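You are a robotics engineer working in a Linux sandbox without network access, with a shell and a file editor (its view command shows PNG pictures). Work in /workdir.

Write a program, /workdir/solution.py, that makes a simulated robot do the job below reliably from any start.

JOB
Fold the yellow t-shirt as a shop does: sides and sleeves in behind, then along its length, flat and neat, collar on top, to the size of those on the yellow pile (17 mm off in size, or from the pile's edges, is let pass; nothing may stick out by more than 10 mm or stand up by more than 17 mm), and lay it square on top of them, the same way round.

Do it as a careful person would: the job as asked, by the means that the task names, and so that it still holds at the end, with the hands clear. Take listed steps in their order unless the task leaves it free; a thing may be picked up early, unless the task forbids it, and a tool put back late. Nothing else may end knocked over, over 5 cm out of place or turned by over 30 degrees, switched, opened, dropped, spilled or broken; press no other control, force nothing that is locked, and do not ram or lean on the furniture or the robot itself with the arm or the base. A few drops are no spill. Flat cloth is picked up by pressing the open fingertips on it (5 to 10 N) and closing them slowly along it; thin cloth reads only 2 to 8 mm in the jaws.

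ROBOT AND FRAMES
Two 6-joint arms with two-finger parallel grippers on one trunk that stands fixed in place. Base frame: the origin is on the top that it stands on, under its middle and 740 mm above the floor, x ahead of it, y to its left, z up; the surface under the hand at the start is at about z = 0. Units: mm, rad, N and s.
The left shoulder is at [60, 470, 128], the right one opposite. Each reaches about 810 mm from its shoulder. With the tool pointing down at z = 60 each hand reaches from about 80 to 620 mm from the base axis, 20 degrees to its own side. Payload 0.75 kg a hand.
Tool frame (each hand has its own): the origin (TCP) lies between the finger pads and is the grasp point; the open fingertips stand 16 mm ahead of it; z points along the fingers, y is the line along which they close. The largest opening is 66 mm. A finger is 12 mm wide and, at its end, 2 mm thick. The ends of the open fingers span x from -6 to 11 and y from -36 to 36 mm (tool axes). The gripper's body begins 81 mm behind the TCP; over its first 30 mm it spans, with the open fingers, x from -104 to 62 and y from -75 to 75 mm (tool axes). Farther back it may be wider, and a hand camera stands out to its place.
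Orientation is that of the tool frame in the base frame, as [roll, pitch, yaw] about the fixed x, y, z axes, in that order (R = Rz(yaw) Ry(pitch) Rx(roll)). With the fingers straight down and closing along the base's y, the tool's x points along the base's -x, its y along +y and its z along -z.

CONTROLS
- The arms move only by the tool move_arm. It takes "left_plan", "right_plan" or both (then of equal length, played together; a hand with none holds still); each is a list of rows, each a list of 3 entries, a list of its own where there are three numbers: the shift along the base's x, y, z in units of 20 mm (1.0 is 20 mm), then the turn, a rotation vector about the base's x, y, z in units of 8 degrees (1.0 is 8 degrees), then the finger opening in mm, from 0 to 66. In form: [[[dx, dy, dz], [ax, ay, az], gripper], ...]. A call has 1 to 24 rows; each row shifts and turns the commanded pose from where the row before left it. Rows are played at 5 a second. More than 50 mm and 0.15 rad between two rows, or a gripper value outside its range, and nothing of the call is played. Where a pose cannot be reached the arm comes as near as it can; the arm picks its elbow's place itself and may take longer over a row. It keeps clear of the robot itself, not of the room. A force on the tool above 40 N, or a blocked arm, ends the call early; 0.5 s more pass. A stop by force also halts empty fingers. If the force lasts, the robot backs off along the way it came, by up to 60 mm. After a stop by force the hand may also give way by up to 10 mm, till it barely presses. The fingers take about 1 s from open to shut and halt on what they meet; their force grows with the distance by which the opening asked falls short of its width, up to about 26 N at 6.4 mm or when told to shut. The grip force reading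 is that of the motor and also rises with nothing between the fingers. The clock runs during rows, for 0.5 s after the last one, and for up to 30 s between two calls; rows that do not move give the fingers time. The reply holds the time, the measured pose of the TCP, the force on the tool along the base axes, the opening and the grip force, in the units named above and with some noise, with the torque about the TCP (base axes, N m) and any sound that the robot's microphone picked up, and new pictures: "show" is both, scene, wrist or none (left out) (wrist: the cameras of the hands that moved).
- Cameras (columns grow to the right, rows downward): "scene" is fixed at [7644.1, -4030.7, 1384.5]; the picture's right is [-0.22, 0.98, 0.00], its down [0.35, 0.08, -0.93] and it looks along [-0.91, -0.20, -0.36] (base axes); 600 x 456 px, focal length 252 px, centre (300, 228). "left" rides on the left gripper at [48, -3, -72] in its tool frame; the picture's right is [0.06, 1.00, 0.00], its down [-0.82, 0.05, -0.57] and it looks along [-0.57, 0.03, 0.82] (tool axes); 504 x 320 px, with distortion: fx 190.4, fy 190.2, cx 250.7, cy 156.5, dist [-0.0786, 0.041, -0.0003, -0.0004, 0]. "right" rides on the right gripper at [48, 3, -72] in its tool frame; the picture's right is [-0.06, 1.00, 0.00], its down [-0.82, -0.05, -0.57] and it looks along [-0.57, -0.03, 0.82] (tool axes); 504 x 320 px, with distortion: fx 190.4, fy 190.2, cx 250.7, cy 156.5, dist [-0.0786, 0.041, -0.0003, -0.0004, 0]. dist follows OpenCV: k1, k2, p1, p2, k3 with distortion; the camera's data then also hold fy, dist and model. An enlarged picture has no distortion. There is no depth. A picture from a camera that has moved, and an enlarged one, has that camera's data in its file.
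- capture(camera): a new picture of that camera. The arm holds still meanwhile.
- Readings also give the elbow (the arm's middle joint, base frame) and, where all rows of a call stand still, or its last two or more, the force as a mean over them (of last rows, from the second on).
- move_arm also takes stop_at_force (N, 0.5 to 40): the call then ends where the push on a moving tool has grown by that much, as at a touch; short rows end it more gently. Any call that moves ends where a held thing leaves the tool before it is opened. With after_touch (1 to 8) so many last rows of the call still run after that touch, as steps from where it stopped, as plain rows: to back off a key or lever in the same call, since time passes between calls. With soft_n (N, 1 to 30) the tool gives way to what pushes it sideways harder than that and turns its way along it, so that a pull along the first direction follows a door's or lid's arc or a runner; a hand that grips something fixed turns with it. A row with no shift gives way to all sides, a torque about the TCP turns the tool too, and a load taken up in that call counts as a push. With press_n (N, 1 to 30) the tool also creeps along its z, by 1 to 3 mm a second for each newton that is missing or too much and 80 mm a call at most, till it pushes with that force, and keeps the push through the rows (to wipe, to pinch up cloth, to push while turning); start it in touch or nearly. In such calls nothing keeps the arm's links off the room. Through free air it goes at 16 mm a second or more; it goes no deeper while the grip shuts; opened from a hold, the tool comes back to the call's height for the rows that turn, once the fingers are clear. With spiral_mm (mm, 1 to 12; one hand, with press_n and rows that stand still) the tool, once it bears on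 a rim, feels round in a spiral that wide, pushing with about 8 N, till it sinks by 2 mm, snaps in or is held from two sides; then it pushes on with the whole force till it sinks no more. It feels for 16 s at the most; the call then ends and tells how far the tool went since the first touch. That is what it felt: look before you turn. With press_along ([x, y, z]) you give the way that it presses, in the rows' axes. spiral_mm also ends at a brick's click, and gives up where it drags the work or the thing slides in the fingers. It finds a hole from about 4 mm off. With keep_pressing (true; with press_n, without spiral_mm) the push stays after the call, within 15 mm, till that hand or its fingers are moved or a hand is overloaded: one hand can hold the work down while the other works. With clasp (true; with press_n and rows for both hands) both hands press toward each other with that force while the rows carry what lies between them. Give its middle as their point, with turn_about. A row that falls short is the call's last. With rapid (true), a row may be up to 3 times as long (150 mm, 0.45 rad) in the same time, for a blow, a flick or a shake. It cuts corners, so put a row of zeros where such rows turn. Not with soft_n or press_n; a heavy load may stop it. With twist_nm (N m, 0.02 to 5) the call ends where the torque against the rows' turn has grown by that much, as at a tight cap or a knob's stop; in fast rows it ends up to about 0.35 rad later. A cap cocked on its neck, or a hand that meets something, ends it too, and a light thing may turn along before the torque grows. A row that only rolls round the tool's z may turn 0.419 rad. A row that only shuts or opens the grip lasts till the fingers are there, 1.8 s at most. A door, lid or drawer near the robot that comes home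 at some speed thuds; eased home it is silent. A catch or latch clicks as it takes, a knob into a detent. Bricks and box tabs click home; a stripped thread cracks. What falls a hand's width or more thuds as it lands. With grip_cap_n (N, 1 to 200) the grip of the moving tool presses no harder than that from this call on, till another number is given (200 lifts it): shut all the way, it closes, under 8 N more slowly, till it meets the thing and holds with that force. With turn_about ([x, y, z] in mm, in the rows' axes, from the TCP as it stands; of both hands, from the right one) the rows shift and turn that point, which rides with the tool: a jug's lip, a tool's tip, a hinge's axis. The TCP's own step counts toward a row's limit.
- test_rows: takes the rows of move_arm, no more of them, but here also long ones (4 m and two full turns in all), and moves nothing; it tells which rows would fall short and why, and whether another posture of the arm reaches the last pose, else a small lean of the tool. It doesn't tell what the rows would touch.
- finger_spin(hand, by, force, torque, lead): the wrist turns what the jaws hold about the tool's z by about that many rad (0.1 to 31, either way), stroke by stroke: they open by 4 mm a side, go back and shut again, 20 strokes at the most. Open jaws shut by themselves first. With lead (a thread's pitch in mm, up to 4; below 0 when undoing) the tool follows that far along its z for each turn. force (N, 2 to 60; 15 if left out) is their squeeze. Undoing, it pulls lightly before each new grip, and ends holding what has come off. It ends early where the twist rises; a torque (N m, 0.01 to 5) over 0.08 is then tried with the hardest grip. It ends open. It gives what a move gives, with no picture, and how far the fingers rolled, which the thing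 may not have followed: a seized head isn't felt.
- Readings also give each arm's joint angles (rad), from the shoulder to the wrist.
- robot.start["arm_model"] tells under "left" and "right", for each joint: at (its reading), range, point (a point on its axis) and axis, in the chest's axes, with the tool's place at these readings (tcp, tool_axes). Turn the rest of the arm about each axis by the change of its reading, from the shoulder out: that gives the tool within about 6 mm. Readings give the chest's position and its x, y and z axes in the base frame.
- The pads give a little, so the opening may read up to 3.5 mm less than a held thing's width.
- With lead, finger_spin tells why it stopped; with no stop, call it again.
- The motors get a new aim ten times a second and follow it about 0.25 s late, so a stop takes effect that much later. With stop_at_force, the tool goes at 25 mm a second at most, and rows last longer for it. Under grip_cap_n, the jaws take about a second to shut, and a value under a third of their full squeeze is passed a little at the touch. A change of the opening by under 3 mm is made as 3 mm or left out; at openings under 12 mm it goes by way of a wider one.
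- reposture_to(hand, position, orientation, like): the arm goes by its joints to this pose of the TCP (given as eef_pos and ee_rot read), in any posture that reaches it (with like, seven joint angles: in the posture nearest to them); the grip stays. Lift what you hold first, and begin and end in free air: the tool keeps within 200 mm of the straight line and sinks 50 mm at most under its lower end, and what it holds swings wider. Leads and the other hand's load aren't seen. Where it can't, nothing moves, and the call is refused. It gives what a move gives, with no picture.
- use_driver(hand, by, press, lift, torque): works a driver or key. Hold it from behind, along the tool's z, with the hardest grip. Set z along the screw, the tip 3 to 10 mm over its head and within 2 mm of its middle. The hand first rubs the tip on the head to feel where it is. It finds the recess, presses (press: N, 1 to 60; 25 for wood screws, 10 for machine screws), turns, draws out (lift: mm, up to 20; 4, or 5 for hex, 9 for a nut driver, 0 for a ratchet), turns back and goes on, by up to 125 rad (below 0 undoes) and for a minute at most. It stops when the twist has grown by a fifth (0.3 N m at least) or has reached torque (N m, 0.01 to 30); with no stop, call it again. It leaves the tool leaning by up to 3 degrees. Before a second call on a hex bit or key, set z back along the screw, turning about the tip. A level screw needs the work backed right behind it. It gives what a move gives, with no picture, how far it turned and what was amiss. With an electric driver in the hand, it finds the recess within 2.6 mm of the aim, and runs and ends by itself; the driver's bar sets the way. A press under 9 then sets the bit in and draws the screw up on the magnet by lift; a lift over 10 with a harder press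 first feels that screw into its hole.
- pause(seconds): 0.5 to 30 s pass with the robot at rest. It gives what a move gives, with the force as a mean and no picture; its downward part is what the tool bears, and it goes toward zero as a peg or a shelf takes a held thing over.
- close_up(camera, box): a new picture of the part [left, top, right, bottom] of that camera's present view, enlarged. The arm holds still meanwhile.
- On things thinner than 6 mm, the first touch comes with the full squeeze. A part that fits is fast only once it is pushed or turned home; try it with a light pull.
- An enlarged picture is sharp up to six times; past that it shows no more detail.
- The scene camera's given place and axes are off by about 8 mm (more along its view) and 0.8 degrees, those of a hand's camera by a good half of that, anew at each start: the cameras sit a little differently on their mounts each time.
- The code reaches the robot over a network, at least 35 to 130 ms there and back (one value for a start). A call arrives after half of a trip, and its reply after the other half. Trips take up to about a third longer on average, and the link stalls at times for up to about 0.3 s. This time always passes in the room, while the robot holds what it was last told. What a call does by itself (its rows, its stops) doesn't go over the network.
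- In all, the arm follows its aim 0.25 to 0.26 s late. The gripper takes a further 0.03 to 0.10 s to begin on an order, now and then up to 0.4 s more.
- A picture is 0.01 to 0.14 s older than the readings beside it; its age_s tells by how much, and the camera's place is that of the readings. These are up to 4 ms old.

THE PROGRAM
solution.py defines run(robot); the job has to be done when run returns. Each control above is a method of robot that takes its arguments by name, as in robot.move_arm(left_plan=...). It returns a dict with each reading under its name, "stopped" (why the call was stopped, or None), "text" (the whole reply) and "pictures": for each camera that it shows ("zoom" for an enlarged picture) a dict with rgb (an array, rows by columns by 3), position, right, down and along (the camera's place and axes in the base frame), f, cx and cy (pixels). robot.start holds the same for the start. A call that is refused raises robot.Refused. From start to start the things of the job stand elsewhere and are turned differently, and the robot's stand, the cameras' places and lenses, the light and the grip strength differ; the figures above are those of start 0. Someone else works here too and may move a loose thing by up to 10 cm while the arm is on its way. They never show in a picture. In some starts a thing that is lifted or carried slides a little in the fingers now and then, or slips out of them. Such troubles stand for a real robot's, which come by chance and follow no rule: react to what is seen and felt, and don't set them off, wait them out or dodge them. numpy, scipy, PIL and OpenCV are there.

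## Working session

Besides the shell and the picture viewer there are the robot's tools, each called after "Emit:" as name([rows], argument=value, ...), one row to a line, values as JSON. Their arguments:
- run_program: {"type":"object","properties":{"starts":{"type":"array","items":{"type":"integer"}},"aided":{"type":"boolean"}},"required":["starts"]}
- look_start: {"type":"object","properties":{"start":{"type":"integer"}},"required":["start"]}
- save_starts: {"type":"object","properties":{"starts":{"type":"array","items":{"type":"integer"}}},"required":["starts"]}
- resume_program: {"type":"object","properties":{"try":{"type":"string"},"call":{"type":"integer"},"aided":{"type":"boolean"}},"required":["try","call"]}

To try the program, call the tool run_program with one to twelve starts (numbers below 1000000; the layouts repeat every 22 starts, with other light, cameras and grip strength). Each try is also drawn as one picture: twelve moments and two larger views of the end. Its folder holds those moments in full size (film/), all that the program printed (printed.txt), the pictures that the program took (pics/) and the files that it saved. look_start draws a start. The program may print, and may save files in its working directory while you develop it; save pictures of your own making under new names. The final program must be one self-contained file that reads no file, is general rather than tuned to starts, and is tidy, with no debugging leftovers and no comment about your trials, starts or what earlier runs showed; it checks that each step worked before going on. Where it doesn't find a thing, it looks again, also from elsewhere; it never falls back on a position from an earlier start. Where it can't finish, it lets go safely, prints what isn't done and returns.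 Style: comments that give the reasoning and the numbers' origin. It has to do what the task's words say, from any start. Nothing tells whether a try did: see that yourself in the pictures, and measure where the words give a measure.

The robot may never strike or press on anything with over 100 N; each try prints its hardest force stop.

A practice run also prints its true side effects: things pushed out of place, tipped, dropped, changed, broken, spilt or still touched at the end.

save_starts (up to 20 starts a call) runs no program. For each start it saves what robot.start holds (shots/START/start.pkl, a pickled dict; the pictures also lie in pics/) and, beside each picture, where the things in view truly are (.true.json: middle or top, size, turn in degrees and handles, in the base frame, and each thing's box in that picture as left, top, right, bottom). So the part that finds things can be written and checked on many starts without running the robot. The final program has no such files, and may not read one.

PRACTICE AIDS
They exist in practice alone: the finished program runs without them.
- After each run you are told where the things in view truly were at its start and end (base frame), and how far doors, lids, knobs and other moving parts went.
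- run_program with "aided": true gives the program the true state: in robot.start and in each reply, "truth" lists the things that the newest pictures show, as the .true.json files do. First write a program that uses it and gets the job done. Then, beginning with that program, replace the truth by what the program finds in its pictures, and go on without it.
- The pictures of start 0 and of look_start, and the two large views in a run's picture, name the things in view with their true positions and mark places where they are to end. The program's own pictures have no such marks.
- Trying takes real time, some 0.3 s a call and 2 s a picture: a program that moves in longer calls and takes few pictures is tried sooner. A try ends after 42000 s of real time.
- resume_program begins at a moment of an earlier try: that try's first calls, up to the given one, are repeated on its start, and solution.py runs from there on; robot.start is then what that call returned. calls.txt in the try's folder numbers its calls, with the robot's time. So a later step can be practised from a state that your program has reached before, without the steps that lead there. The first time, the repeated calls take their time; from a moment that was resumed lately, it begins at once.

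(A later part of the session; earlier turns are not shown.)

```bash
cd /workdir/dev && cat p4_table.py p5_hands.py
```

```text
# ---------------------------------------------------------------------------
# The table and the pile.
# ---------------------------------------------------------------------------
PACKET = np.array([229., 189.])     # length and width of a shirt on the pile, with its rounded edges
LAYER = 20.7                        # its thickness


class Pile(Frame):
    """The middle of the pile's top shirt, sought near a point; the heading points to its collar."""

    def __init__(self, views, near, within, top):
        self.top = top
        rough, window = Plan(near, within + 150, 4.), Plan((0, 0), 180, 4.)
        solid, ink = (layer.astype(np.float32) for layer in rough.carve(views, top - 8))
        best = -math.inf
        for angle in np.radians(np.arange(0, 360, 6)):
            # A rectangle of cloth with none round it, and with the whole print on it, towards the fold.
            u, v = np.moveaxis(Frame((0, 0), angle).local(window.xy), -1, 0)
            beyond = np.maximum(np.abs(u) - PACKET[0] / 2, np.abs(v) - PACKET[1] / 2)
            face, ring = beyond < -10, (beyond > 5) & (beyond < 30)
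            chest = face & (u > -85) & (u < 25)
            score = (cv2.filter2D(solid, -1, face / face.sum() - 0.6 * ring / ring.sum())
                     + cv2.filter2D(ink, -1, (2. * chest - face) / chest.sum()))
            score[np.linalg.norm(rough.xy - near, axis=2) > within] = -1
            if score.max() > best:
                best, pose = score.max(), np.r_[rough.xy[np.unravel_index(score.argmax(), score.shape)], 100 * angle]

        fine = Plan(pose[:2], 175, 1.5)
        solid, ink = fine.carve(views, top - 8)
        depth = cv2.GaussianBlur(fine.depth(solid), (0, 0), 0.8)
        steps = np.linspace(-.8, .8, 9)
        sides = np.array([(s, side) for s in steps for side in (-1, 1)] + [(-1, s) for s in steps])
        collar = YOKE[np.abs(YOKE[:, 1]) < 75]

        def misses(guess):
            half = guess[3:] / 2
            outline = Frame(guess[:2], guess[2] / 100).world(np.vstack([sides * half, (half[0], 0) - collar]))
            return np.r_[fine.read(depth, outline), (guess[3:] - PACKET + 10) / 3]

        found = fit(misses, np.r_[pose, PACKET - 10])
        super().__init__(found[:2], wrap(found[2] / 100))
        self.sure = best > 1.05 and np.minimum(np.abs(misses(found)), 8).mean() < 3.5
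        NOTE("pile", found[:2], round(math.degrees(self.angle), 1), found[3:], "score", round(best, 2), "miss", np.minimum(np.abs(misses(found)), 8).mean().round(1), top)  # DEV

    def beyond(self, points):
        """How far points lie outside the pile."""
        return np.linalg.norm(np.maximum(np.abs(self.local(points)) - PACKET / 2, 0), axis=-1)

    def spots(self, margin=0., count=(7, 7)):
        half = PACKET / 2 + margin
        return self.area((-half[0], half[0]), (-half[1], half[1]), count)

    def block(self):
        """Points round a box that holds the pile, whose shirts lie a few millimetres askew."""
        return np.array([at(point, z) for point in self.spots(9, (4, 4)) for z in (0, self.top + 3)])

    def measure_top(self, views):
        """The height of a whole number of shirts at which the views agree best on where the print is."""
        plan = Plan(self.origin, 130, 2.)

        def agreement(z):
            inks = [plan.carve([view], z - 6)[1] for view in views]    # the chest lies a little under the collar
            return sum((a * b).sum() / math.sqrt((a * a).sum() * (b * b).sum() + 1) for a, b in itertools.combinations(inks, 2))

        NOTE("tops", [round(agreement(z), 2) for z in LAYER * np.arange(1, 7)])  # DEV
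        return max(LAYER * np.arange(1, 7), key=lambda z: (agreement(z) + 0.01) * (1 - 0.003 * abs(z - self.top)))


class Table:
    """What the robot knows of its table: the bare top, the things on it and the pile."""

    def __init__(self, arms, views):
        self.arms, self.lookouts, self.plan = arms, Lookouts(arms), Plan((0, 0), 850, 5.)
        arms.skyline = lambda points: np.clip(2 * (np.abs(points[:, 0]) - 420), 70, 280)    # till more is known
        self.near = Frame((0, 0), 0).area((-120, 340), (-330, 330))
        views = views + self.lookouts.scan(self.near, enough=0.6, zoom=1)
        balance(views)
        self.pile = Pile(views[2 * len(SURVEY):], (60, 0), 420, 3 * LAYER)
        self.find_pile(measure=True)
        for _ in range(3):
            frontier = self.chart(views)
            if len(frontier) < 600:
                break
            views += self.lookouts.scan(frontier[::len(frontier) // 150], enough=0.45, rounds=2, zoom=1)
        KEEP("chart", views)  # DEV
        arms.skyline, arms.side = self.skyline, np.sign(self.plan.xy[self.margin > 0][:, 0].mean())

    def chart(self, views):
        """Finds the table's outline and the things on it.  Returns the unseen places where it may go on."""
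        plan = self.plan
        colour, seen = plan.mosaic(views, 0, [self.pile.block()])
        radius = np.linalg.norm(plan.xy, axis=2)
        grey = plan.opened(seen & (np.ptp(colour, axis=2) < 0.2 * colour.max(2)) & (colour.min(2) > 140), 9)
        labels = ndimage.label(grey)[0]
        sizes = np.bincount(labels[radius < 420], minlength=2)
        bare = grey & np.isin(labels, np.flatnonzero(sizes > 0.15 * sizes[1:].max()))
        if plan.depth(bare).max() < 80:
            raise Trouble("the table is not to be seen")
        hull = cv2.convexHull(np.argwhere(plan.opened(bare & (np.abs(plan.xy[..., 1]) < 560), 45))[:, ::-1].astype(np.int32))
        self.margin = plan.depth(cv2.fillConvexPoly(np.zeros(plan.shape, np.uint8), hull, 1) > 0)
        # What else lies on the table stays there, but for the shirts: they are the only large yellow things.
        labels = ndimage.label(plan.closed(yellow(colour) & seen & (self.margin > 0), 12))[0]
        cloth = (labels > 0) & (np.bincount(labels.ravel()) * plan.cell ** 2 > 15000)[labels]
        loose = plan.xy[cloth & (self.pile.beyond(plan.xy) > 20)]
        self.heap = Frame(np.median(loose, axis=0), 0).area((-115, 115), (-115, 115)) if len(loose) else self.near
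        cloth |= self.pile.beyond(plan.xy) < 20
        self.things = plan.depth(plan.opened(seen & ~bare & (self.margin > 10) & (plan.depth(cloth) < -35), 18))
        self.dev = colour  # DEV
        return plan.xy[~seen & (plan.depth(bare) > -120) & (radius > 250) & (radius < 650)
                       & (self.pile.beyond(plan.xy) > 60)]

    def skyline(self, points):
        """Heights to keep above.  Things on the table are low; off it, the first hand's breadth is seen to be clear."""
        off = np.clip(1.5 * (-self.plan.read(self.margin, points) - 70), 6, 280)
        low = np.where(self.plan.read(self.things, points) > -10, 80, (self.pile.beyond(points) < 12) * (self.pile.top + 8))
        foot = 170 * (np.linalg.norm(np.abs(points[:, :2] - (SHOULDER["left"][0], 0)) - (0, SHOULDER["left"][1]), axis=1) < 58)
        return np.max([off * (np.linalg.norm(points[:, :2], axis=1) > 450), low, foot], axis=0).clip(6)

    def look(self, spots, z, **options):
        arms = self.arms
        if min(arms.tip(h)[2] for h in HANDS) < 260 and arm_gap({h: arms.joints(h) for h in HANDS}) < 120:
            stand_back(arms, *HANDS)
        return self.lookouts.scan(spots, z, **options)

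    def find_pile(self, measure=False):
        """Looks at the pile from straight above, and again, then all round, if it isn't where it was."""
        arms = self.arms
        for attempt in range(5):
            last = self.pile
            hand = min(HANDS, key=lambda h: np.linalg.norm(last.origin - SHOULDER[h][:2]))
            stand_back(arms, other(hand))
            views = self.look(last.spots(20), last.top, hands=[hand], rounds=1, enough=1)
            p, r = forward(hand, arms.joints(hand))[:2]
            for place in (p + 70 * r[:, 1], p - 70 * r[:, 1])[:2 * measure]:
                q = inverse(hand, place, r)
                if reachable(hand, place, r) and pole_gap(hand, q) > 25 and arms.clear({hand: q}):
                    arms.swing({hand: q}, rest=1)
                    views += shoot(arms, hand)
            _KEEP.setdefault("piles", []).append(views)  # DEV
            top = last.measure_top([view for view in views if view.dist.any()]) if measure else last.top
            self.pile = Pile(views, last.origin, 130, top)
            if self.pile.sure and np.linalg.norm(self.pile.origin - last.origin) < 35:
                return
            if not self.pile.sure and attempt:
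                self.pile = Pile(self.look(self.near, top, enough=0.7, zoom=1), last.origin, 420 if measure else 150, top)
        raise Trouble("the yellow pile is not to be found")

    def find_shirt(self, spots, z):
        """The shirt as it lies now.  Where it reaches beyond the spots, or isn't among them, the look is widened."""
        views = []
        for _ in range(4):
            views += self.look(spots, z, rounds=3)
            plan = Plan((spots.max(0) + spots.min(0)) / 2, np.ptp(spots, axis=0) / 2 + 130, 1.5)
            patches = cloth_patches(plan, views, z, [self.pile.block()])
            if not patches or patches[0].area < 15000:
                spots = self.plan.xy[::12, ::12][self.margin[::12, ::12] > 0]
                continue
            shirt = patches[0]
            SEEN(self.arms, views, shirt, z)  # DEV
            if np.linalg.norm(shirt.outline[::10, None] - spots, axis=2).min(1).max() < 75:
                return shirt
            spots = shirt.points[::len(shirt.points) // 150]
        raise Trouble("the shirt is not to be found")

    def work_place(self):
        """The frame in which the shirt is best spread: clear of all else, and within both hands' reach."""
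        def excess(values, scale):
            return (np.maximum(values, 0) / scale).max(-1) ** 3

        half = np.vstack([np.linspace(a, b, 3) for a, b in zip(HALF_SHIRT, HALF_SHIRT[1:])] + [(120, 60), (300, 60)])
        origins = np.stack(np.mgrid[-400:401:10, -300:301:10], -1).reshape(-1, 1, 2)
        options = []
        for turn in np.radians(np.arange(-72, 73, 4)):
            frame = Frame((0, 0), self.pile.angle + turn)
            # The cloth itself, the nearest places for the hands, and where the hanging sleeves come down.
            cloth, pinched, cuffs = (origins + frame.world(np.vstack([points, np.multiply(points, [1, -1])]))
                                     for points in (half, [(15, 76), (85, 215)], [(-10, 185)]))
            cost = (turn / rad(60)) ** 2 + excess(70 - self.pile.beyond(cloth), 17)
            cost += excess(50 + self.plan.read(self.things, cloth), 17)
            cost += excess(25 - self.plan.read(self.margin, cloth), 32) + excess(105 - np.linalg.norm(cuffs, axis=-1), 22)
            cost += excess(160 - np.linalg.norm(pinched, axis=-1), 20) + excess(125 - np.linalg.norm(cloth, axis=-1), 20)
            cost += 1e3 * (frame.local(origins)[:, 0, 0] < 85 - 0.7 * np.abs(frame.local(origins)[:, 0, 1]))  # ahead of the pole
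            # An upright hand reaches 585 mm from its shoulder, and each 10 degrees of lean add 35 mm.
            for hand, sign in sides_of(frame).items():
                tasks = origins + frame.world(np.multiply([(40, 76), (415, 135), (425, 70)], [1, sign]))
                cost += excess(np.linalg.norm(tasks - SHOULDER[hand][:2], axis=-1) - (535, 580, 600), 48)
                cost += excess(230 - np.linalg.norm(cloth - SHOULDER[hand][:2], axis=-1), 30)
            options.append((cost.min(), Frame(origins[cost.argmin(), 0], wrap(frame.angle))))
        NOTE("work place", *[(round(c, 1), f.origin, round(math.degrees(f.angle))) for c, f in [min(options, key=lambda option: option[0])]])  # DEV
        return min(options, key=lambda option: option[0])[1]


# ---------------------------------------------------------------------------
# Handling cloth: choosing how to hold the hand, pinching and letting go.
# ---------------------------------------------------------------------------
HOPELESS = 14.     # a strain from which on a spot is taken to be out of reach
HELD = 13.         # pinched cloth sits about this far behind the fingertips


def strain(arms, hand, spot, forced=1., beside=None):
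    """How awkward a spot is for a hand.

    `forced` weighs each rad by which the reach turns the tool; `beside` is the other arm's posture.
    """
    q = posture(hand, spot)
    p, r = forward(hand, q)[:2]
    crowding = 0. if beside is None else max(0., 30 - arm_gap({hand: q, other(hand): beside}))
    return (np.linalg.norm(p + TIP * r[:, 2] - spot[:3]) + 100 * np.maximum(np.maximum(Q_MIN - q, q - Q_MAX), 0).sum()
            + 0.6 * max(0., 18 - pole_gap(hand, q, arms.side)) + 0.5 * arms.intrusion(hand, q) + 0.4 * crowding
            + forced * angle_between(r, tool(spot[3], spot[4:])))


def wedging(hand, spot, way):
    """How hard a fingertip is driven into the table for each newton that pushes it along that way.

    From about 0.8 on, friction holds it fast like a stick that is pushed ahead.
    """
    push = np.linalg.solve(give(hand, posture(hand, spot)), at(way, 0))
    return -push[2] / np.linalg.norm(push[:2])


def easiest(options, trouble):
    """Of (cost, thing) pairs, the thing whose cost plus trouble is least, and that sum."""
    best, least = None, math.inf
    for cost, thing in sorted(options, key=lambda option: option[0]):
        if cost >= least:
            break
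        cost += trouble(thing)
        if cost < least:
            best, least = thing, cost
    return best, least


def landing(arms, hand, xy, z, across, slack=rad(45), lean=(0., 0.), dip=0., beside=None, twist=0.):
    """The easiest spot, and its strain, at which both fingertips meet the table, closing about along `across`.

    The tool leans only about its closing line, so that the tips stay level, but for `dip`, by which the
    finger that closes in the direction of `across` stands lower than the other.  The wrist is left room
    to turn the tool by `twist` afterwards.
    """
    options = []
    for turn, side, pitch in itertools.product(np.linspace(-slack, slack, 7), (-1, 1),
                                               np.radians([-30, -20, -10, 0, 10, 20, 28, 35, 41, 46])):
        yaw = across + turn + side * math.pi / 2
        spot = make_spot(xy, z, yaw, pitch * towards(yaw) + dip * towards(across + turn))
        options.append(((turn / rad(25)) ** 2 + np.sum((pitch * towards(yaw) - lean) ** 2) / rad(28) ** 2, spot))

    def trouble(spot):
        way = towards(spot[3] + math.pi / 2)
        stuck = 30 * max(0., wedging(hand, spot, way * np.sign(way @ towards(across))) - 0.6) if dip else 0
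        q = posture(hand, spot)
        roll = max(q[5], q[5] - twist, key=abs)
        wound = 0.2 * (roll ** 2 + (q[3] + roll) ** 2) + 2 * max(0., abs(roll) - 1.8)
        return strain(arms, hand, spot, 50, beside) + stuck + wound

    return easiest(options, trouble)


def aloft(arms, hand, xy, z, yaw, lean=(0., 0.), beside=None, depth=0.):
    """The easiest spot near the wished yaw and lean for a hand that already holds cloth, and its strain.

    What comes to be at xy is the point that lies `depth` behind the fingertips.
    """
    extras = [np.zeros(2)] + [rad(size) * towards(rad(way)) for size in (8, 18, 30, 45, 60) for way in range(0, 360, 30)]
    options = [((turn / rad(15)) ** 2 + extra @ extra / rad(30) ** 2, make_spot(xy, z, yaw + turn, lean + extra))
               for turn in np.radians([0, -15, 15, -35, 35]) for extra in extras]

    def tips(spot):
        return shifted(spot, depth * forward(hand, posture(hand, spot))[1][:, 2]) if depth else spot

    best, cost = easiest(options, lambda spot: strain(arms, hand, tips(spot), 0, beside))
    return tips(best), cost


def inward_leans(points):
    """Two grippers are too bulky to stand upright less than 260 mm apart: the lean that each then needs."""
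    line = (points["left"] - points["right"])[:2]
    lean = rad(26) * min(1.1, max(0., (260 - np.linalg.norm(line)) / 120)) * unit(line)
    return {"left": -lean, "right": lean}


def farther_first(points):
    """The hands, the one that has the longer reach first."""
    return sorted(HANDS, key=lambda h: -np.linalg.norm(points[h][:2] - SHOULDER[h][:2]))


def both_aloft(arms, points, z, yaws, leans=None, depth=0.):
    """Spots for two hands that hold cloth and keep clear of each other, and the greater of their strains."""
    spots, worst, beside, leans = {}, 0., None, leans or inward_leans(points)
    for hand in farther_first(points):
        spots[hand], cost = aloft(arms, hand, points[hand], z, yaws[hand], leans[hand], beside, depth)
        worst, beside = max(worst, cost), posture(hand, spots[hand])
    return spots, worst


def edge_offset(view, point, inward, height):
    """How far inwards from a point a picture shows the cloth's edge; 0 if that is hidden."""
    steps = np.arange(-32., 42)
    xy = point + steps[:, None, None] * inward + np.arange(-4, 5, 2)[:, None] * [-inward[1], inward[0]]
    pixels = view.project(np.dstack([xy, np.full(xy.shape[:2], height)]))
    seen = cv2.remap(view.usable(), pixels, None, cv2.INTER_LINEAR).min(1) > 0.1
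    cloth = yellow(cv2.remap(view.rgb, pixels, None, cv2.INTER_LINEAR) * view.gain).mean(1) > 0.5
    # From outside inwards: three steps of bare table, then, after a blurred one or two, four of cloth.
    edges = [k for k in range(5, len(steps) - 4)
             if seen[k - 5:k + 4].all() and cloth[k:k + 4].all() and not cloth[k - 5:k - 2].any()]
    NOTE("  edge", view.hand, steps[edges[0]] if edges else None, int(seen.sum()))  # DEV
    return steps[edges[0]] - 0.5 if edges else 0.


class Grip:
    """A pinch at the cloth's edge.

    The inner finger presses on the cloth, a bite's length inside the edge, and stays there.  The outer one
    comes down on the bare table, a little lower, and sweeps the edge up against it, with all its layers.
    """

    def __init__(self, arms, hand, edge, inward, bite, thick=3.5, scoop=rad(6), slack=rad(45), beside=None, inset=None):
        self.edge, self.inward, self.bite, self.thick, self.scoop = edge, inward, bite, thick, scoop
        self.inset = inset      # near a corner: the way from the cloth's side to the grip
        self.opening = min(OPEN, bite + 16)
        self.dip = min(math.asin(thick / self.opening), scoop)
        self.spot, self.cost = landing(arms, hand, edge + bite * inward, 0, heading(inward), slack, (0, 0), self.dip, beside)
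        # A leaning finger meets the table with one corner of its end, so that is what has to be aimed.
        flank = forward(hand, posture(hand, self.spot))[1][:, 0]
        self.spot = shifted(self.spot, flank * np.clip(30 * flank[2], -8, 4))
        closing = towards(self.spot[3] + math.pi / 2)
        self.way = closing * np.sign(closing @ inward)

    def stage(self, opening):
        """The spot for an opening.  As the fingers close, the tool tilts so that the outer one stays on the table."""
        dip = min(math.asin(self.thick / max(opening, self.thick)), self.scoop)
        return make_spot(self.spot[:2] - self.way * max(opening / 2 - 1.5, 0) * math.cos(dip), 0, self.spot[3],
                         self.spot[4:] + (dip - self.dip) * self.way)

    def start(self):
        return self.stage(self.opening)

    def correct(self, view, height):
        """Shifts the grip to where a close picture shows the cloth's side and edge, whose middle is about that high."""
        shift = np.zeros(2)
        if self.inset is not None:
            side, across = self.edge + 0.8 * self.bite * self.inward - self.inset, unit(self.inset)
            ray = view.camera()[0] - at(side, height)
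            # A side is blunt, so from aslant either its top or its foot seems to stand out.
            shift = across * (edge_offset(view, side, across, height) + 0.6 * height * abs(ray[:2] @ across) / ray[2])
        self.spot = shifted(self.spot, shift + self.inward * edge_offset(view, self.edge + shift, self.inward, height))


def stand_off(arms, spots):
    """Brings the open hands to 100 mm from their spots: back along the fingers, if there is room for that."""
    places = {}
    for hand, spot in spots.items():
        back = -100 * forward(hand, posture(hand, spot))[1][:, 2]
        places[hand] = easiest([(0, shifted(spot, back, max(back[2], 85))), (2, shifted(spot, z=100))],
                               lambda place: strain(arms, hand, place))[0]
    arms.travel({h: posture(h, s) for h, s in places.items()}, grips=dict.fromkeys(spots, OPEN), rest=1, learn=0.5)
    arms.spot.update(places)


def corner_drop(hand, q, opening=0.):
    """How far the fingertips' lowest corner lies under their middle: their ends span -6 to 11 mm along the tool's x."""
    x, y = forward(hand, q)[1][2, :2]
    return max(6 * x, -11 * x) + abs(y) * opening / 2


def pressing(hand, spot, force, opening=0., beyond=1.5):
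    """The command that presses the lowest corner of the fingertips straight down at a spot.

    The joints are springs, so it lies below the spot and off to one side, and `beyond` that by some
    millimetres for what isn't known of the height.
    """
    q = posture(hand, spot)
    yielding = give(hand, q)[2]
    way = -yielding * (force + beyond / yielding[2])
    return shifted(spot, way, way[2] + corner_drop(hand, q, opening))


def pinch(arms, spots, opening, stages=None, height=35., force=8.):
    """Presses the fingertips on the cloth and shuts them slowly; `stages` give each hand's spot for an opening.

    A halt over the spot takes out what the joints' friction has left of error.
    """
    Move(arms, spots).to({h: shifted(s, z=height) for h, s in spots.items()}, 20, opening, 5).play(learn=1)
    PEEK(arms, spots, "hover")  # DEV
    near = {h: pressing(h, s, 0, arms.grip[h], -2) for h, s in spots.items()}
    pressed = {h: pressing(h, s, force, arms.grip[h]) for h, s in spots.items()}
    move = Move(arms, spots).to(near, step=14).to(pressed).to()
    for before, gap in ((opening, 20), (20, 0)):
        move.to({h: pressing(h, stages[h](gap) if stages else s, force, gap) for h, s in spots.items()},
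                grip=gap, rows=math.ceil((before - gap) / 7.5))
    if not move.play():
        # Cloth that buckles between the fingers can pass for a lost hold, which ends the call.
        Move(arms, spots).to(grip=0).play()
    NOTE("pinched", {h: (arms.tip(h).round(1).tolist(), arms.width(h), round(arms.floor[h], 1)) for h in spots})  # DEV
    for hand, spot in spots.items():
        # Each pinch also tells where the table is.
        felt = arms.tip(hand)[2] - corner_drop(hand, arms.joints(hand)) - spot[2]
        arms.floor[hand] = float(np.clip(arms.floor[hand] + 0.6 * np.clip(felt, -6, 4), -8, 10))


def take(arms, grips, edge_height, height=35.):
    """Has each hand look at its edge from close by, and pinch it.  Returns the hands that hold cloth."""
    stand_off(arms, {h: g.start() for h, g in grips.items()})
    for hand, grip in grips.items():
        view = arms.view(hand)
        _KEEP.setdefault("spy", []).append([len(_LOG), view, grip.spot.copy(), grip.inward, grip.bite, edge_height])  # DEV
        grip.correct(view, edge_height)
    pinch(arms, {h: g.start() for h, g in grips.items()}, max(g.opening for g in grips.values()),
          {h: g.stage for h, g in grips.items()}, height)
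    for hand, grip in grips.items():
        NOTE("  slid", hand, arms.tip(hand)[:2] - grip.spot[:2])  # DEV
        grip.spot[:2] = arms.tip(hand)[:2]
    return [h for h in grips if holding(arms, [h])]


def holding(arms, hands):
    """Empty fingers read 0; even one layer of cloth keeps them 0.6 mm apart."""
    return all(arms.width(h) > 0.4 for h in hands)


def let_go(arms, hands, opening=30., strokes=None):
    """Opens and rises.

    A stroke is a sideways shift, which lays the pinched bit over: first the finger on that side moves
    away while the other one stays, then the other one follows it, rising.
    """
    PEEK(arms, hands, "held")  # DEV
    opened, stroked = {}, {}
    for hand in hands:
        stroke = (strokes or {}).get(hand, np.zeros(2))
        closing = forward(hand, arms.joints(hand))[1][:, 1] * opening / 2
        opened[hand] = shifted(arms.spot[hand], closing * np.sign(closing[:2] @ stroke), abs(closing[2]))
        stroked[hand] = shifted(opened[hand], stroke, 0.4 * np.linalg.norm(stroke))

    def eased(spots, rise=0.):
        return {h: aloft(arms, h, s, s[2] + rise, s[3], s[4:],
                         posture(other(h), spots[other(h)] + [0, 0, rise, 0, 0, 0]) if len(spots) > 1 else None)[0]
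                for h, s in spots.items()}

    move = Move(arms, hands).to(eased(opened), grip=opening, rows=3).to().to(eased(stroked), step=14)
    if not move.to(eased(stroked, 100)).play():
        Move(arms, hands).to(grip=opening).to({h: shifted(arms.spot[h], z=100) for h in hands}).play()


def stand_back(arms, *hands):
    arms.travel({h: np.r_[arms.joints(h)[0], DRAWN_IN] for h in hands})
```

```bash
cd /workdir/dev && cat p6_spread.py p8_stack.py
```

```text
# ---------------------------------------------------------------------------
# Spreading the shirt: it is hung from two points and drawn onto the table,
# by turns towards the robot and away from it, till it lies flat.
# ---------------------------------------------------------------------------
FLAT_AREA = 140000.     # of the shirt without a wrinkle, in square millimetres


def far_ends(shirt, frame):
    """The two points of a heap that lie farthest apart, but away from the print, which marks the shirt's middle."""
    rim = shirt.plan.xy[np.abs(shirt.depth - 21) < shirt.plan.cell / 2][::2]
    ink = shirt.printed()
    shy = np.maximum(0, 85 - np.linalg.norm(rim - np.median(ink, axis=0), axis=1)) if len(ink) > 60 else np.zeros(len(rim))
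    worth = np.linalg.norm(rim[:, None] - rim, axis=2) - shy[:, None] - shy
    pair = rim[list(np.unravel_index(worth.argmax(), worth.shape))]
    # The hand on the pile's side reaches round the pole, so it gets the point that lies farther out.
    outer = np.argmax(frame.local(pair) @ (1, -0.8))
    return {hand: pair[outer if sign < 0 else 1 - outer] for hand, sign in sides_of(frame).items()}


def corners(shirt, frame, end):
    """For each hand, a point just inside the shirt's corner on its side, at the far (1) or the near (-1) end."""
    points = shirt.plan.xy[shirt.depth > 17]
    return {hand: points[np.argmax(frame.local(points) @ (end, 0.8 * sign))] for hand, sign in sides_of(frame).items()}


def flaws(shirt, yoke, miss):
    """How badly the shirt's upper part and its hem are spread; 1 is about what the folding can put up with.

    A sleeve may be tucked in a good deal: it comes out when the side is turned.
    """
    room = reaches(shirt, yoke)
    sleeves, hem = room[:, STATIONS < 170].max(1), room[:, -5:-2].mean(1)
    NOTE("flaw", (FLAT_AREA - shirt.area) / 15000, miss / 1.7, sleeves, hem, len(shirt.printed()))  # DEV
    return (max(miss / 1.7, (205 - sleeves.min()) / 55, len(shirt.printed()) / 200),
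            max((FLAT_AREA - shirt.area) / 15000, (WIDTH + 5 - hem.sum()) / 15, np.ptp(hem) / 65))


def squaring(frame, points):
    """The turn that brings the line between the two hands' points square across the frame."""
    return wrap(heading(sides_of(frame)["left"] * frame.axes[1]) - heading(points["left"] - points["right"]))


def two_landings(arms, points, z, across, slack, frame):
    """Spots at which both hands can pinch at once, to hang the cloth over the frame, and the strain of each."""
    spots, costs, beside, leans = {}, {}, None, inward_leans(points)
    for hand in farther_first(points):
        goal = frame.world((LENGTH / 2, 150 * sides_of(frame)[hand]))
        twist = squaring(frame, points) - wrap(bearing(hand, goal) - bearing(hand, points[hand]))
        spots[hand], costs[hand] = landing(arms, hand, points[hand], z, across, slack, leans[hand], 0, beside, twist)
        beside = posture(hand, spots[hand]) if costs[hand] < HOPELESS else None
    NOTE("two", spots, costs)  # DEV
    return spots, costs


def fetch(arms, point, goal):
    """Has the hand that reaches a point of the cloth draw it a hand's length towards a goal."""
    way = unit(goal - point) * min(130, np.linalg.norm(goal - point))
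    options = {h: landing(arms, h, point, 2, heading(way), rad(90)) for h in HANDS}
    hand = min(HANDS, key=lambda h: options[h][1])
    spot, cost = options[hand]
    if cost > HOPELESS:
        return False
    STAGE("fetch")  # DEV
    stand_back(arms, other(hand))
    stand_off(arms, {hand: spot})
    pinch(arms, {hand: spot}, 30, height=56, force=6)
    move = Move(arms, [hand]).to({hand: shifted(spot, z=25)})
    move.to({hand: aloft(arms, hand, point + way, 14, spot[3])[0]}).play()
    let_go(arms, [hand], 36)
    return True


class Line:
    """Both hands, with the cloth held between them."""

    def __init__(self, arms):
        self.arms, self.held = arms, dict(arms.spot)
        line = (self.held["left"] - self.held["right"])[:2]
        self.middle, self.span, self.side = self.held["right"][:2] + line / 2, np.linalg.norm(line), heading(line)

    def spots(self, centre, z, span, turn):
        """The spots that have the line's middle there and the line turned by that much, and their strain."""
        half = span / 2 * towards(self.side + turn)
        return both_aloft(self.arms, {"left": centre + half, "right": centre - half}, z,
                          {h: self.held[h][3] + turn for h in HANDS})

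    def stretch(self):
        """Parts the hands step by step till the cloth holds them back.  Returns the span at which it is just taut."""
        arms = self.arms
        across = unit((arms.spot["left"] - arms.spot["right"])[:2])

        def spans():
            return np.array([(arms.spot["left"] - arms.spot["right"])[:2], (arms.tip("left") - arms.tip("right"))[:2]]) @ across

        # The two arms give 2 mm for each newton and the grip slips at about 10 N, hence the short steps.
        slack = []
        while spans()[0] < 440 and all(strain(arms, h, arms.spot[h], 0) < 5 for h in HANDS):
            Move(arms, HANDS).to({h: shifted(arms.spot[h], sign * 6.5 * across) for h, sign in zip(HANDS, (1, -1))}).play()
            slack.append(spans() @ (1, -1))
            if slack[-1] > min(slack) + 6 or not holding(arms, HANDS):
                break
        NOTE("stretch", np.array(slack), spans())  # DEV
        return spans()[1] - 4


def hang_and_lay(table, frame, end, length, span=None, drag=0.):
    """Lifts what both hands hold till it hangs free, and draws it onto the frame's far (1) or near (-1) end.

    If the span that makes it taut is not known, that is felt for, and the cloth is shaken out.
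    Dragging it some way over the table rolls out corners that have landed tucked under.
    """
    arms, line, way = table.arms, Line(table.arms), end * frame.axes[0]
    turn = squaring(frame, line.held)
    top, rest = max(length + 35, 370), frame.world((LENGTH - 27 if end > 0 else 45, 0))
    centre = rest - way * (0.65 * length + 25)
    lift = Move(arms, HANDS).to({h: make_spot(s, 45, s[3], s[4:]) for h, s in line.held.items()})
    if not (lift.play() and holding(arms, HANDS)):
        Move(arms, HANDS).to({h: make_spot(s, 14, s[3], s[4:]) for h, s in line.held.items()}).play()
        return False
    move = Move(arms, HANDS).to(line.spots((line.middle + centre) / 2, 0.55 * top, span or line.span + 15, 0.7 * turn)[0], 42)
    move.to(line.spots(centre, top, span or line.span + 30, turn)[0], 42)
    if span is None:
        move.play(learn=1)
        span, move = line.stretch(), Move(arms, HANDS)
        for shift in (50, -50, 50):
            move.to(line.spots(centre + way * shift, top, span - 10, turn)[0], 105 if top < 400 else 55)

    def trouble(place):
        spots, cost = line.spots(place, 12, span, turn)
        return cost + sum(max(0., 45 - table.pile.beyond(spot)) for spot in spots.values())

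    rest = easiest([(np.hypot(*shift) / 15, rest + np.array(shift) @ frame.axes)
                    for shift in itertools.product(-end * np.arange(0, 91, 30), (-50, -25, 0, 25, 50))], trouble)[0]
    NOTE("rest", frame.local(rest), span)  # DEV
    # What is dragged comes down nearer to the middle between the arms, where both reach it well.
    touch = rest - way * (length + drag) - (0, 0.55 * drag * np.sign(frame.origin[1]))
    for place, z, step in ((touch - 10 * way, top, 42), (touch - 10 * way, top, 42), (touch, length - 15, 42),
                           (rest - 45 * way, 45, 42), (rest, 12, 30)):
        move.to(line.spots(place, z, span, turn)[0], step, rows=2)
    if not move.play():
        Move(arms, HANDS).to(line.spots(rest, 20, span, turn)[0]).play()
    return True


def spread(table):
    """Gets the shirt to lie flat and face down, with its collar towards the robot.  Returns it and its yoke's frame."""
    arms, frame = table.arms, table.work_place()
    shirt, end, shoulders = table.find_shirt(table.heap, 10), 1, None
    for attempt in range(12):
        heap = shirt.area < 0.42 * FLAT_AREA
        end = -1 if heap else end
        points = far_ends(shirt, frame) if heap else shoulders if end < 0 and shoulders else corners(shirt, frame, end)
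        across = heading(points["left"] - points["right"]) if heap else frame.angle
        spots, costs = two_landings(arms, points, 3 if heap else 0, across, rad(90 if heap else 45), frame)
        hard = max(HANDS, key=costs.get)
        if costs[hard] > HOPELESS:
            goal = frame.world((LENGTH / 3, 70 * sides_of(frame)[hard]))
            if not (fetch(arms, points[hard], goal) or fetch(arms, shirt.centre, goal)):
                raise Trouble("the shirt is out of reach")
            shirt = table.find_shirt(Frame((shirt.centre * 2 + goal) / 3, 0).area((-170, 170), (-170, 170)), 8)
            shoulders = None
            continue
        STAGE(f"hang heap={heap} end={end}")  # DEV
        stand_off(arms, spots)
        pinch(arms, spots, 30 if heap else 28, height=56 if heap else 35, force=6)
        span = np.linalg.norm(points["left"] - points["right"])
        taut = points is shoulders or (end > 0 and abs(span - (WIDTH - 30)) < 35)
        # A shirt that shows its print is turned over by laying the held edge at the other end.
        end = -end if not heap and len(shirt.printed()) > 1800 else end
        laid = hang_and_lay(table, frame, end, 300 if heap else 400 if end > 0 else 380, span + 5 if taut else None, 75 * heap)
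        let_go(arms, HANDS, 38, dict.fromkeys(HANDS, 8 * end * frame.axes[0]))
        FAKE(table, frame, "flat")  # DEV
        if heap:
            table.find_pile()     # it may have been moved meanwhile
            frame = table.work_place()
        shirt = table.find_shirt(frame.shirt_spots(), 5)
        yoke, miss = shirt.fit_yoke()
        upper, hem = flaws(shirt, yoke, miss)
        square = miss < 2.2 and abs(wrap(yoke.angle - frame.angle)) < rad(22)
        if square and max(upper, hem) < 0.95 + 0.05 * attempt:
            return shirt, yoke
        shoulders = {h: yoke.world((60, 125 * sign)) for h, sign in sides_of(yoke).items()} if square else None
        # It is the end that hangs down that comes right.
        if laid:
            end = 1 if end < 0 or (hem < 1 and attempt % 3 == 1) else -1
    raise Trouble("the shirt would not spread out flat")


# ---------------------------------------------------------------------------
# Laying the folded shirt on the pile.
# ---------------------------------------------------------------------------
def stack(table, packet, frame, goal, top):
    """Carries the packet over and sets it down on the pile."""
    arms = table.arms
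    for attempt in range(4):
        STAGE("stack")  # DEV
        collar, last = np.percentile(frame.local(packet.points)[:, 0], [0.1, 99.5])
        NOTE("packet", frame.origin, round(frame.angle, 2), round(last - collar), reaches(packet, frame, np.arange(collar + 30, last - 5, 20)).sum(0).round())  # DEV
        fold = End(arms, packet, frame, V["bite"])
        if fold.take(13, 5.6 - 0.3 * attempt, 5):
            break
        packet = table.find_shirt(frame.area((-10, 240), (-110, 110)), 14)
        frame = strip_line(packet, frame, np.arange(50., 205, 10))
    else:
        raise Trouble("the folded shirt could not be picked up")
    middle, grip = (collar + last) / 2, sum(fold.held.values())[0] / 2
    NOTE("grips", fold.held, collar, last)  # DEV
    # Where the packet would lie if it were swung over, about the line through the two grips.
    here = Frame(frame.world((2 * grip - middle, 0)), frame.angle)
    between = Frame((here.origin + goal.origin) / 2, here.angle + wrap(goal.angle - here.angle) / 2)

    def spots(place, ahead, z, pitch):
        points = {h: place.world((middle - u + ahead, v)) for h, (u, v) in fold.held.items()}
        return fold.spots(points, z, rad(pitch) * place.axes[0], wrap(place.angle - frame.angle))

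    def go(steps, size, **options):
        move = Move(arms, HANDS)
        for step in steps:
            move.to(spots(*step)[0], size)
        done = move.play(**options) and holding(arms, HANDS)
        _KEEP.setdefault("hang", []).extend([arms.view("left"), arms.view("right")]); t = TRUTH(arms); NOTE("hang", t and goal.local(np.array([t["neck"], t["centre"]])).round().tolist(), t and t["neck"][2], [arms.width(h) for h in HANDS], [np.r_[goal.local(arms.tip(h)), arms.tip(h)[2]].round().tolist() for h in HANDS])  # DEV
        return done

    hang = grip - collar + 8
    high, low = hang + top + 20, hang + 25
    far = next((a for a in hang + np.arange(18, -30, -8) if spots(goal, a, low, 10)[1] < 6), hang - 30)
    go([(here, -0.25 * hang, 0.68 * hang, -12), (here, -0.3 * hang, high, 0), (between, 0.6 * hang, high, 0),
        (goal, far - 15, high, 10), (goal, far, low, 10)], 36, learn=0.7)
    go([(goal, 0.65 * hang, hang + 3, 15), (goal, 0.3 * hang, top + 80, 25), (goal, 20, top + 45, 20)], 26, learn=1)
    go([(goal, -6, top + 24, 15), (goal, -6, top + 16, 15)], 16)
    let_go(arms, HANDS, V["bite"] + 10, dict.fromkeys(HANDS, -20 * goal.axes[0]))
    stand_back(arms, *HANDS)


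def pat(table):
    """Presses the air out of the packet on the pile."""
    arms, pile = table.arms, table.pile
    hand = min(HANDS, key=lambda h: np.linalg.norm(pile.origin - SHOULDER[h][:2]))
    places = [(20, 42), (20, -42), (-35, -42), (-35, 42), (-82, 42), (-82, -42)]
    first = landing(arms, hand, pile.origin, pile.top + 10, pile.angle + math.pi / 2, rad(20))[0]
    spots = [aloft(arms, hand, pile.world(place), first[2], first[3])[0] for place in places]
    stand_off(arms, {hand: spots[0]})
    move = Move(arms, [hand])
    for spot in spots:
        above = {hand: shifted(spot, z=45)}
        move.to(above, grip=50).to().to({hand: spot}, 16).to({hand: pressing(hand, spot, 2, 50)}).to().to(above, 25)
    move.to({hand: shifted(spots[-1], z=120)}).play()
```

```bash
cd /workdir/dev && cat p7_fold.py; cat t48.py t49.py t50.py; cat dryall.sh
```

```text
# ---------------------------------------------------------------------------
# Folding a shirt that lies spread and face down.
# ---------------------------------------------------------------------------
BITE = 19.      # of the cloth's edge, that the fingers take to turn a side in


def middle_line(shape, yoke):
    """The yoke's frame, turned half way towards the middle of the tail so that both flaps get wide enough."""
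    tail = (STATIONS > 280) & (STATIONS < 390)
    one, two = reaches(shape, yoke)[:, tail]
    return Frame(yoke.origin, yoke.angle + 0.6 * np.median((one - two) / 2 / STATIONS[tail]))


def strip_line(shape, frame, stations=STATIONS[2:-3]):
    """The frame that runs midway between the two sides of the narrow shirt."""
    one, two = reaches(shape, frame, stations)
    slope, offset = np.polyfit(stations, (one - two) / 2, 1)
    return Frame(frame.world((0, offset)), frame.angle + slope)


class Turn:
    """One hand's turning in of a side by its outermost cloth.

    A zone is the u near which that is sought, the fold's distance from the middle line, and the shift along u
    that keeps the flap's edge taut.
    """

    def __init__(self, arms, hand, shape, frame, sign, zone):
        self.arms, self.hand, self.frame, self.sign = arms, hand, frame, sign
        level, self.half, self.pull = zone
        self.outward = sign * frame.axes[1]
        points = shape.plan.xy[shape.depth > 9]
        points = points[shape.inside(points + BITE * self.outward) > 0]
        u, v = frame.local(points).T
        point = points[np.argmax(sign * v - 0.012 * (u - level) ** 2)]
        self.grip = Grip(arms, hand, point + BITE * self.outward, -self.outward, BITE)

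    def way(self):
        """The pinched point goes to its mirror image in the fold line, less what the fold's bend takes up."""
        spot = self.grip.spot
        u, out = self.frame.local(spot) * (1, self.sign)
        goal = min(2 * self.half - out + 4, self.half - 14)
        height = 0.38 * (out - goal) + 12
        self.note = (self.hand, self.sign, round(u), round(out), round(goal))  # DEV
        pull = self.pull if self.pull < 100 else np.clip(self.pull - u, 0, 45)
        return [aloft(self.arms, self.hand, self.frame.world((u + share * pull, self.sign * (out + share * (goal - out)))), z, spot[3],
                      (1 - share) * spot[4:] + share * rad(12) * self.outward)[0]
                for share, z in ((0.2, 0.8 * height), (0.65, height), (1, 13))]

    def postures(self):
        return [posture(self.hand, spot) for spot in [self.grip.start()] + self.way()]


def turn_in(arms, shape, frame, needs):
    """Turns in the first of the needed (side, zone), and another with the other hand if the two keep apart.

    Returns those that were held to the end.
    """
    turns = {h: Turn(arms, h, shape, frame, *needs[0]) for h in HANDS}
    first = min(HANDS, key=lambda h: turns[h].grip.cost + 0.002 * np.linalg.norm(turns[h].grip.spot[:3] - SHOULDER[h]))
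    if turns[first].grip.cost > HOPELESS:
        raise Trouble("a side of the shirt is out of reach")
    turns, jobs, second = {first: turns[first]}, {first: needs[0]}, other(first)
    for sign, zone in needs[1:]:
        if sign != needs[0][0] and zone != needs[0][1] and all(n[0] != sign for n in needs[:needs.index((sign, zone))]):
            turn = Turn(arms, second, shape, frame, sign, zone)
            if turn.grip.cost < 6 and all(arm_gap({first: a, second: b}) > 55
                                          for a, b in zip(turns[first].postures(), turn.postures())):
                turns[second], jobs[second] = turn, (sign, zone)
                break
    else:
        stand_back(arms, second)
    held = take(arms, {h: t.grip for h, t in turns.items()}, 7)
    if held:
        ways, move = {h: turns[h].way() for h in held}, Move(arms, held)
        NOTE("  turn", [turns[h].note for h in held])  # DEV
        for k in range(3):
            move.to({h: way[k] for h, way in ways.items()}, step=30)
        move.play()
    done = [jobs[h] for h in held if holding(arms, [h])]
    let_go(arms, turns, 28, {h: -t.outward * 14 * (h in held) for h, t in turns.items()})
    return done


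def smooth_in(arms, frame, sign, u, reach, half):
    """Rolls a flap farther in by stroking it: the fold moves by two thirds of the stroke."""
    outward = sign * frame.axes[1]
    point = frame.world((u, sign * (reach - 18)))
    options = {h: landing(arms, h, point, 4, frame.angle, lean=-rad(10) * outward) for h in HANDS}
    hand = min(HANDS, key=lambda h: options[h][1])
    spot, stroke = options[hand][0], -outward * min(1.4 * (reach - half), 44)
    NOTE("  smooth", hand, sign, u, round(reach), round(np.linalg.norm(stroke)))  # DEV
    stand_back(arms, other(hand))
    stand_off(arms, {hand: spot})
    Move(arms, [hand]).to({hand: shifted(spot, z=35)}, 24).play(learn=1)
    pressed = pressing(hand, shifted(spot, z=-3), 0, beyond=0)
    move = Move(arms, [hand]).to({hand: pressed}, 14).to({hand: shifted(pressed, stroke)}, 11).to()
    move.to({hand: shifted(spot, stroke, 100)}).play()


def fold_sides(table, shirt, yoke):
    """Turns both sides and sleeves in over the back.  Returns the narrow shirt and its frame."""
    arms, frame = table.arms, middle_line(shirt, yoke)
    zones = [(150, 85, -10), (432, 84, ends(shirt, frame, 0, 60)[1] - 12)]
    needs = [(sign, zone) for zone in zones for sign in (-1, 1)]
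    for _ in range(12):
        STAGE("side")  # DEV
        done = turn_in(arms, shirt, frame, needs)
        needs = [need for need in needs if need not in done]
        if not needs: FAKE(table, frame, "strip")  # DEV
        shirt = table.find_shirt(frame.shirt_spots(160 if needs else 120, bool(needs)), 7)
        room = reaches(shirt, frame)
        NOTE("room", frame.origin, round(math.degrees(frame.angle), 1), *room[:, ::3].round().astype(int))  # DEV
        needs = needs or [(sign, (STATIONS[side.argmax()], 88, 0)) for sign, side in zip((1, -1), room) if side.max() > 124]
        if not needs:
            break
    else:
        raise Trouble("the sides would not stay turned in")
    for _ in range(4):
        frame = strip_line(shirt, frame)
        room = reaches(shirt, frame)
        side = room.max(1).argmax()
        NOTE("room", *room[:, ::3].round().astype(int))  # DEV
        if room.max() < 96:
            break
        STAGE("smooth")  # DEV
        near = np.abs(STATIONS - STATIONS[room[side].argmax()]) < 65
        u = np.clip(STATIONS[near & (room[side] > room.max() - 3)].mean(), 62, 392)
        smooth_in(arms, frame, 1 - 2 * side, u, room[side][np.abs(STATIONS - u) < 25].mean(), 85)
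        shirt = table.find_shirt(frame.shirt_spots(110, False), 7)
    return shirt, strip_line(shirt, frame)


class End:
    """The far end of the narrow shirt or of the packet, to be held near its two corners.

    `held` is each grip's (u, v) in the frame in which the cloth lies.
    """

    def __init__(self, arms, shape, frame, bite):
        self.arms, self.frame, self.bite, self.grips = arms, frame, bite, {}
        last = ends(shape, frame, 0, 60)[1]
        room = reaches(shape, frame, np.array([last - bite]))[:, 0]
        self.inset = np.clip(room.mean() - 66, 20, 28)
        places = {h: sign * (room[int(sign < 0)] - self.inset) for h, sign in sides_of(frame).items()}
        self.held = {h: np.array([ends(shape, frame, v)[1] - bite, v]) for h, v in places.items()}

    def take(self, height, least, thick):
        """Pinches both corners and lifts them a little.  Where a hand holds less than the least thickness, both let go.

        Only upright fingers pinch surely, and the grippers are too bulky to stand upright side by side,
        so the first one leans out of the way before the second one comes.
        """
        arms, ahead, beside = self.arms, self.frame.axes[0], None
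        points = {h: self.frame.world(uv) for h, uv in self.held.items()}
        for hand in farther_first(points)[::-1]:
            across = -sides_of(self.frame)[hand] * self.frame.axes[1]
            grip = self.grips[hand] = Grip(arms, hand, points[hand] + self.bite * ahead, -ahead, self.bite, thick,
                                           rad(8), rad(20), beside, self.inset * across)
            NOTE("grip", hand, grip.spot, grip.cost)  # DEV
            if beside is None:
                stand_back(arms, other(hand))
            if not take(arms, {hand: grip}, height, 23 + 2 * height) or arms.width(hand) < least:
                break
            if beside is None:
                spot = aloft(arms, hand, grip.spot[:2] + V["slack"] * across, 11, grip.spot[3], rad(40) * across, depth=HELD)[0]
                Move(arms, [hand]).to({hand: spot}).play()
                beside = posture(hand, spot)
        else:
            Move(arms, HANDS).to(self.spots(points, 35)[0]).play()
            NOTE("lifted", [arms.width(h) for h in HANDS])  # DEV
            if min(map(arms.width, HANDS)) > least:
                return True
            Move(arms, HANDS).to(self.spots(points, 12)[0]).play()
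        let_go(arms, self.grips, self.bite + 8, dict.fromkeys(self.grips, 16 * ahead))
        return False

    def spots(self, points, z, lean=(0., 0.), turn=0.):
        """The spots that have the held cloth over these points, and their strain."""
        spots, cost = both_aloft(self.arms, points, z, {h: g.spot[3] + turn for h, g in self.grips.items()},
                                 {h: inward + lean for h, inward in inward_leans(points).items()}, HELD)
        NOTE("   way", round(z), round(cost, 1), {h: forward(h, posture(h, s))[1][:, 2] for h, s in spots.items()})  # DEV
        return spots, cost


def fold_length(table, shirt, frame):
    """Folds the narrow shirt's tail up over its back and sleeves.  Returns the packet and its frame."""
    arms, ahead = table.arms, frame.axes[0]
    for _ in range(4):
        STAGE("length")  # DEV
        hem = End(arms, shirt, frame, V["hbite"])
        if hem.take(6, 2.6, 4.5):
            break
        shirt = table.find_shirt(frame.shirt_spots(110, False), 7)
    else:
        raise Trouble("the hem could not be pinched")
    collar = frame.local(shirt.outline)[:, 0].min()
    line, middle = collar + PACKET[0] - 3, sum(hem.held.values())[1] / 2

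    def way(share, z):
        points = {h: frame.world((u + share * 2 * (line - u), v - share * middle)) for h, (u, v) in hem.held.items()}
        return hem.spots(points, z, share * rad(12) * ahead)[0]

    Move(arms, HANDS).to(way(0.25, 105), 40).to(way(0.52, 160), 40).to(way(0.88, 60), 40).play(learn=1)
    Move(arms, HANDS).to(way(1, 24), 30).play()
    NOTE("held at end", [arms.width(h) for h in HANDS], hem.held, collar)  # DEV
    let_go(arms, HANDS, V["hbite"] + 10, dict.fromkeys(HANDS, -20 * ahead))
    FAKE(table, frame, "packet")  # DEV
    packet = table.find_shirt(frame.area((collar - 10, line + 10), (-110, 110)), 14)
    return packet, strip_line(packet, frame, collar + np.arange(50., 205, 10))
# t48.py RUN [-v]: one-look summary of the length fold and the stacking
import sys,re,glob
R=sys.argv[1]
for d in sorted(glob.glob(f'/workdir/runs/{R}_start*')):
    try: T=open(d+'/log.txt').read().split('\n')
    except OSError: continue
    s=int(d.split('start')[1]); out=f'== {s} L{s%22} '+' '.join(re.findall(r': ([^,}]*)',next((l for l in T if 'variant' in l),'')))+' '+''.join(l[6] if l[6:8]!='sm' else 'm' for l in T if l.startswith('=====')); on=False
    for l in T:
        l=re.sub(r'\.0\b','',l)
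        if l.startswith('===== length'): on=True
        if l.startswith(('TROUBLE','CRASH')): out+='\n '+l[:90]
        if not on: continue
        if l.startswith('=====') and l.split()[1] in('length','stack','shift'): out+='\n '+l.split()[1][:3]
        elif l.startswith('packet'): out+=' '+re.sub(r'\.\s*',' ',' '.join(l.split(']',1)[1].split()[1:]))
        elif l.startswith('  edge'): out+=' e'+l.split()[2]
        elif l.startswith('pinched'): out+=' '+l[10].upper()+l.split('], ')[1].split(',')[0]
        elif l.startswith('lifted'): out+=' '+l[7:]
        elif l.startswith('hang ') and '-v' in sys.argv: out+='\n   '+l.replace(',','')
        elif re.match(r'(laid|final|shifted\d?) top',l):
            c=eval(l.split('local')[1].split('own')[0]); c.sort(key=lambda p:(p[0]>0,p[1]<0))
            out+=f"\n {l.split()[0]:5} top {float(l.split()[2])-62:.0f} "+str(c).replace(',','')+' n'+l.split('neck')[1]
        elif l.startswith('lies'): out+='\n '+l
    print(out)
# t49.py RUN...: what the skew and the end offset depend on
import sys,re,glob,numpy as np
np.set_printoptions(suppress=True,precision=1,linewidth=200)
num=lambda s:[float(x) for x in re.findall(r'-?\d+\.?\d*(?:e[-+]?\d+)?',s)]
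rows=[]
for d in sorted(sum([glob.glob(f'/workdir/runs/{R}_start*') for R in sys.argv[1:]],[])):
    try: T=open(d+'/log.txt').read().split('\n')
    except OSError: continue
    k=[i for i,l in enumerate(T) if l.startswith('laid top')]
    if not k: continue
    T=T[:k[0]+1]; last=lambda p:[l for l in T if l.startswith(p)][-1]
    g=num(last('grips')); h=num(last('hang ')); w=last('   way'); z={x:num(w.split(x)[1])[:3] for x in('left','right')}
    a=np.radians(num(last('pile'))[2]); U=np.array([np.cos(a),np.sin(a)]); p={x:np.degrees(np.arctan2(U@z[x][:2],-z[x][2])) for x in z}
    c=np.array(sorted(eval(T[-1].split('local')[1].split('own')[0]),key=lambda p:(p[0]>0,p[1]<0)))
    if '032' in d:
        e=num(last('pile')); t=num(last('true pile')); b=np.radians(t[6]+90); M=lambda a:np.array([[np.cos(a),np.sin(a)],[-np.sin(a),np.cos(a)]])
        f=lambda c:(e[:2]+c@M(a)-t[:2])@M(b).T; c=f(c); h[:2]=f(np.array(h[:2])); print(d[-3:],c.round().astype(int).tolist(),f(np.zeros(2)),round(np.degrees(a-b),1))
    mid=(g[4]+g[5])/2; tl,tr=h[-6:-3],h[-3:]
    rows.append([int(d.split('start')[1]),c[2:,1].mean()-c[:2,1].mean(),tl[0]-(mid-g[0]),tr[0]-(mid-g[2]),g[2]-g[0],p['left'],p['right'],h[-8],h[-7],tl[0]-c[0,0],tr[0]-c[1,0],c[0,1]-tl[1],tr[1]-c[1,1],h[0]-(g[5]-mid)])
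R=np.array(rows); print('start skew dl dr dm pl pr wl wr nosel noser insl insr neck'); print(R)
for name,X in(('d',[R[:,2]-R[:,3]]),('d dm',[R[:,2]-R[:,3],R[:,4]]),('d dm p',[R[:,2]-R[:,3],R[:,4],R[:,5]-R[:,6]]),('d p w',[R[:,2]-R[:,3],R[:,5]-R[:,6],R[:,7]-R[:,8]])):
    X=np.c_[np.array(X).T,np.ones(len(R))]; b=np.linalg.lstsq(X,R[:,1],rcond=None)[0]; print(name,b.round(2).tolist(),(R[:,1]-X@b).std().round(1))
for name,y,X in(('nose',np.r_[R[:,9],R[:,10]],[np.r_[R[:,5],R[:,6]]]),('nose w',np.r_[R[:,9],R[:,10]],[np.r_[R[:,5],R[:,6]],np.r_[R[:,7],R[:,8]]-7]),('neck',R[:,13]-(R[:,2]+R[:,3])/2,[(R[:,5]+R[:,6])/2])):
    X=np.c_[np.array(X).T,np.ones(len(y))]; b=np.linalg.lstsq(X,y,rcond=None)[0]; print(name,b.round(2).tolist(),(y-X@b).std().round(1))
from off import *
for d in sorted(sum([glob.glob(f'/workdir/runs/{R}_start*') for R in sys.argv[1:]],[])):
    L,K=load(d.split('/')[-1]); T=open(d+'/log.txt').read().split('\n'); t=K.get('pile_T')
    if not t: continue
    F=Frame(t['centre'][:2],rad(t['yaw']+90)); num=lambda s:[float(x) for x in re.findall(r'-?\d+\.?\d*',s)]
    P=[num(l) for l in T if l.startswith('pile')]
    print(d[-3:],*[f"({F.local(p[:2])[0]:.0f},{F.local(p[:2])[1]:.0f},{p[2]-t['yaw']-90:.1f})" for p in P],'| eyes',*[np.r_[F.local(V[0].camera()[0]),V[0].camera()[0][2]].round().astype(int) for V in K['piles']], 'sd',re.findall(r'sd.*',' '.join(T[:200]))[0][:82].replace('  ',' '))
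#!/bin/bash
cd /workdir/dev; export OMP_NUM_THREADS=1 OPENBLAS_NUM_THREADS=1
echo "$@" | tr ' ' '\n' | xargs -P2 -I{} sh -c 'python3 fk.py x.py {} > /tmp/dry/out{}.txt 2>&1'
for s in "$@"; do echo "--- $(tail -1 /tmp/dry/out$s.txt | cut -c1-150)  FAKE: $(grep FAKE /tmp/dry/out$s.txt | awk '{print $2,$3,$NF}' | sed 's/\[array.*,//' | sort | uniq -c | tr -s ' ' | tr '\n' ';' | cut -c1-200)"
awk '/^=====/{st=$2" "$NF} /^TIGHT|TROUBLE|NO CLEAR/{print "   ",st,substr($0,1,80)} /===== fetch/{print "    fetch"}' /tmp/dry/$s/log.txt | awk '!(/TIGHT/ && $5>8 && $7>4 && $9<30 && $11>-0.05)' | head -6; done
```

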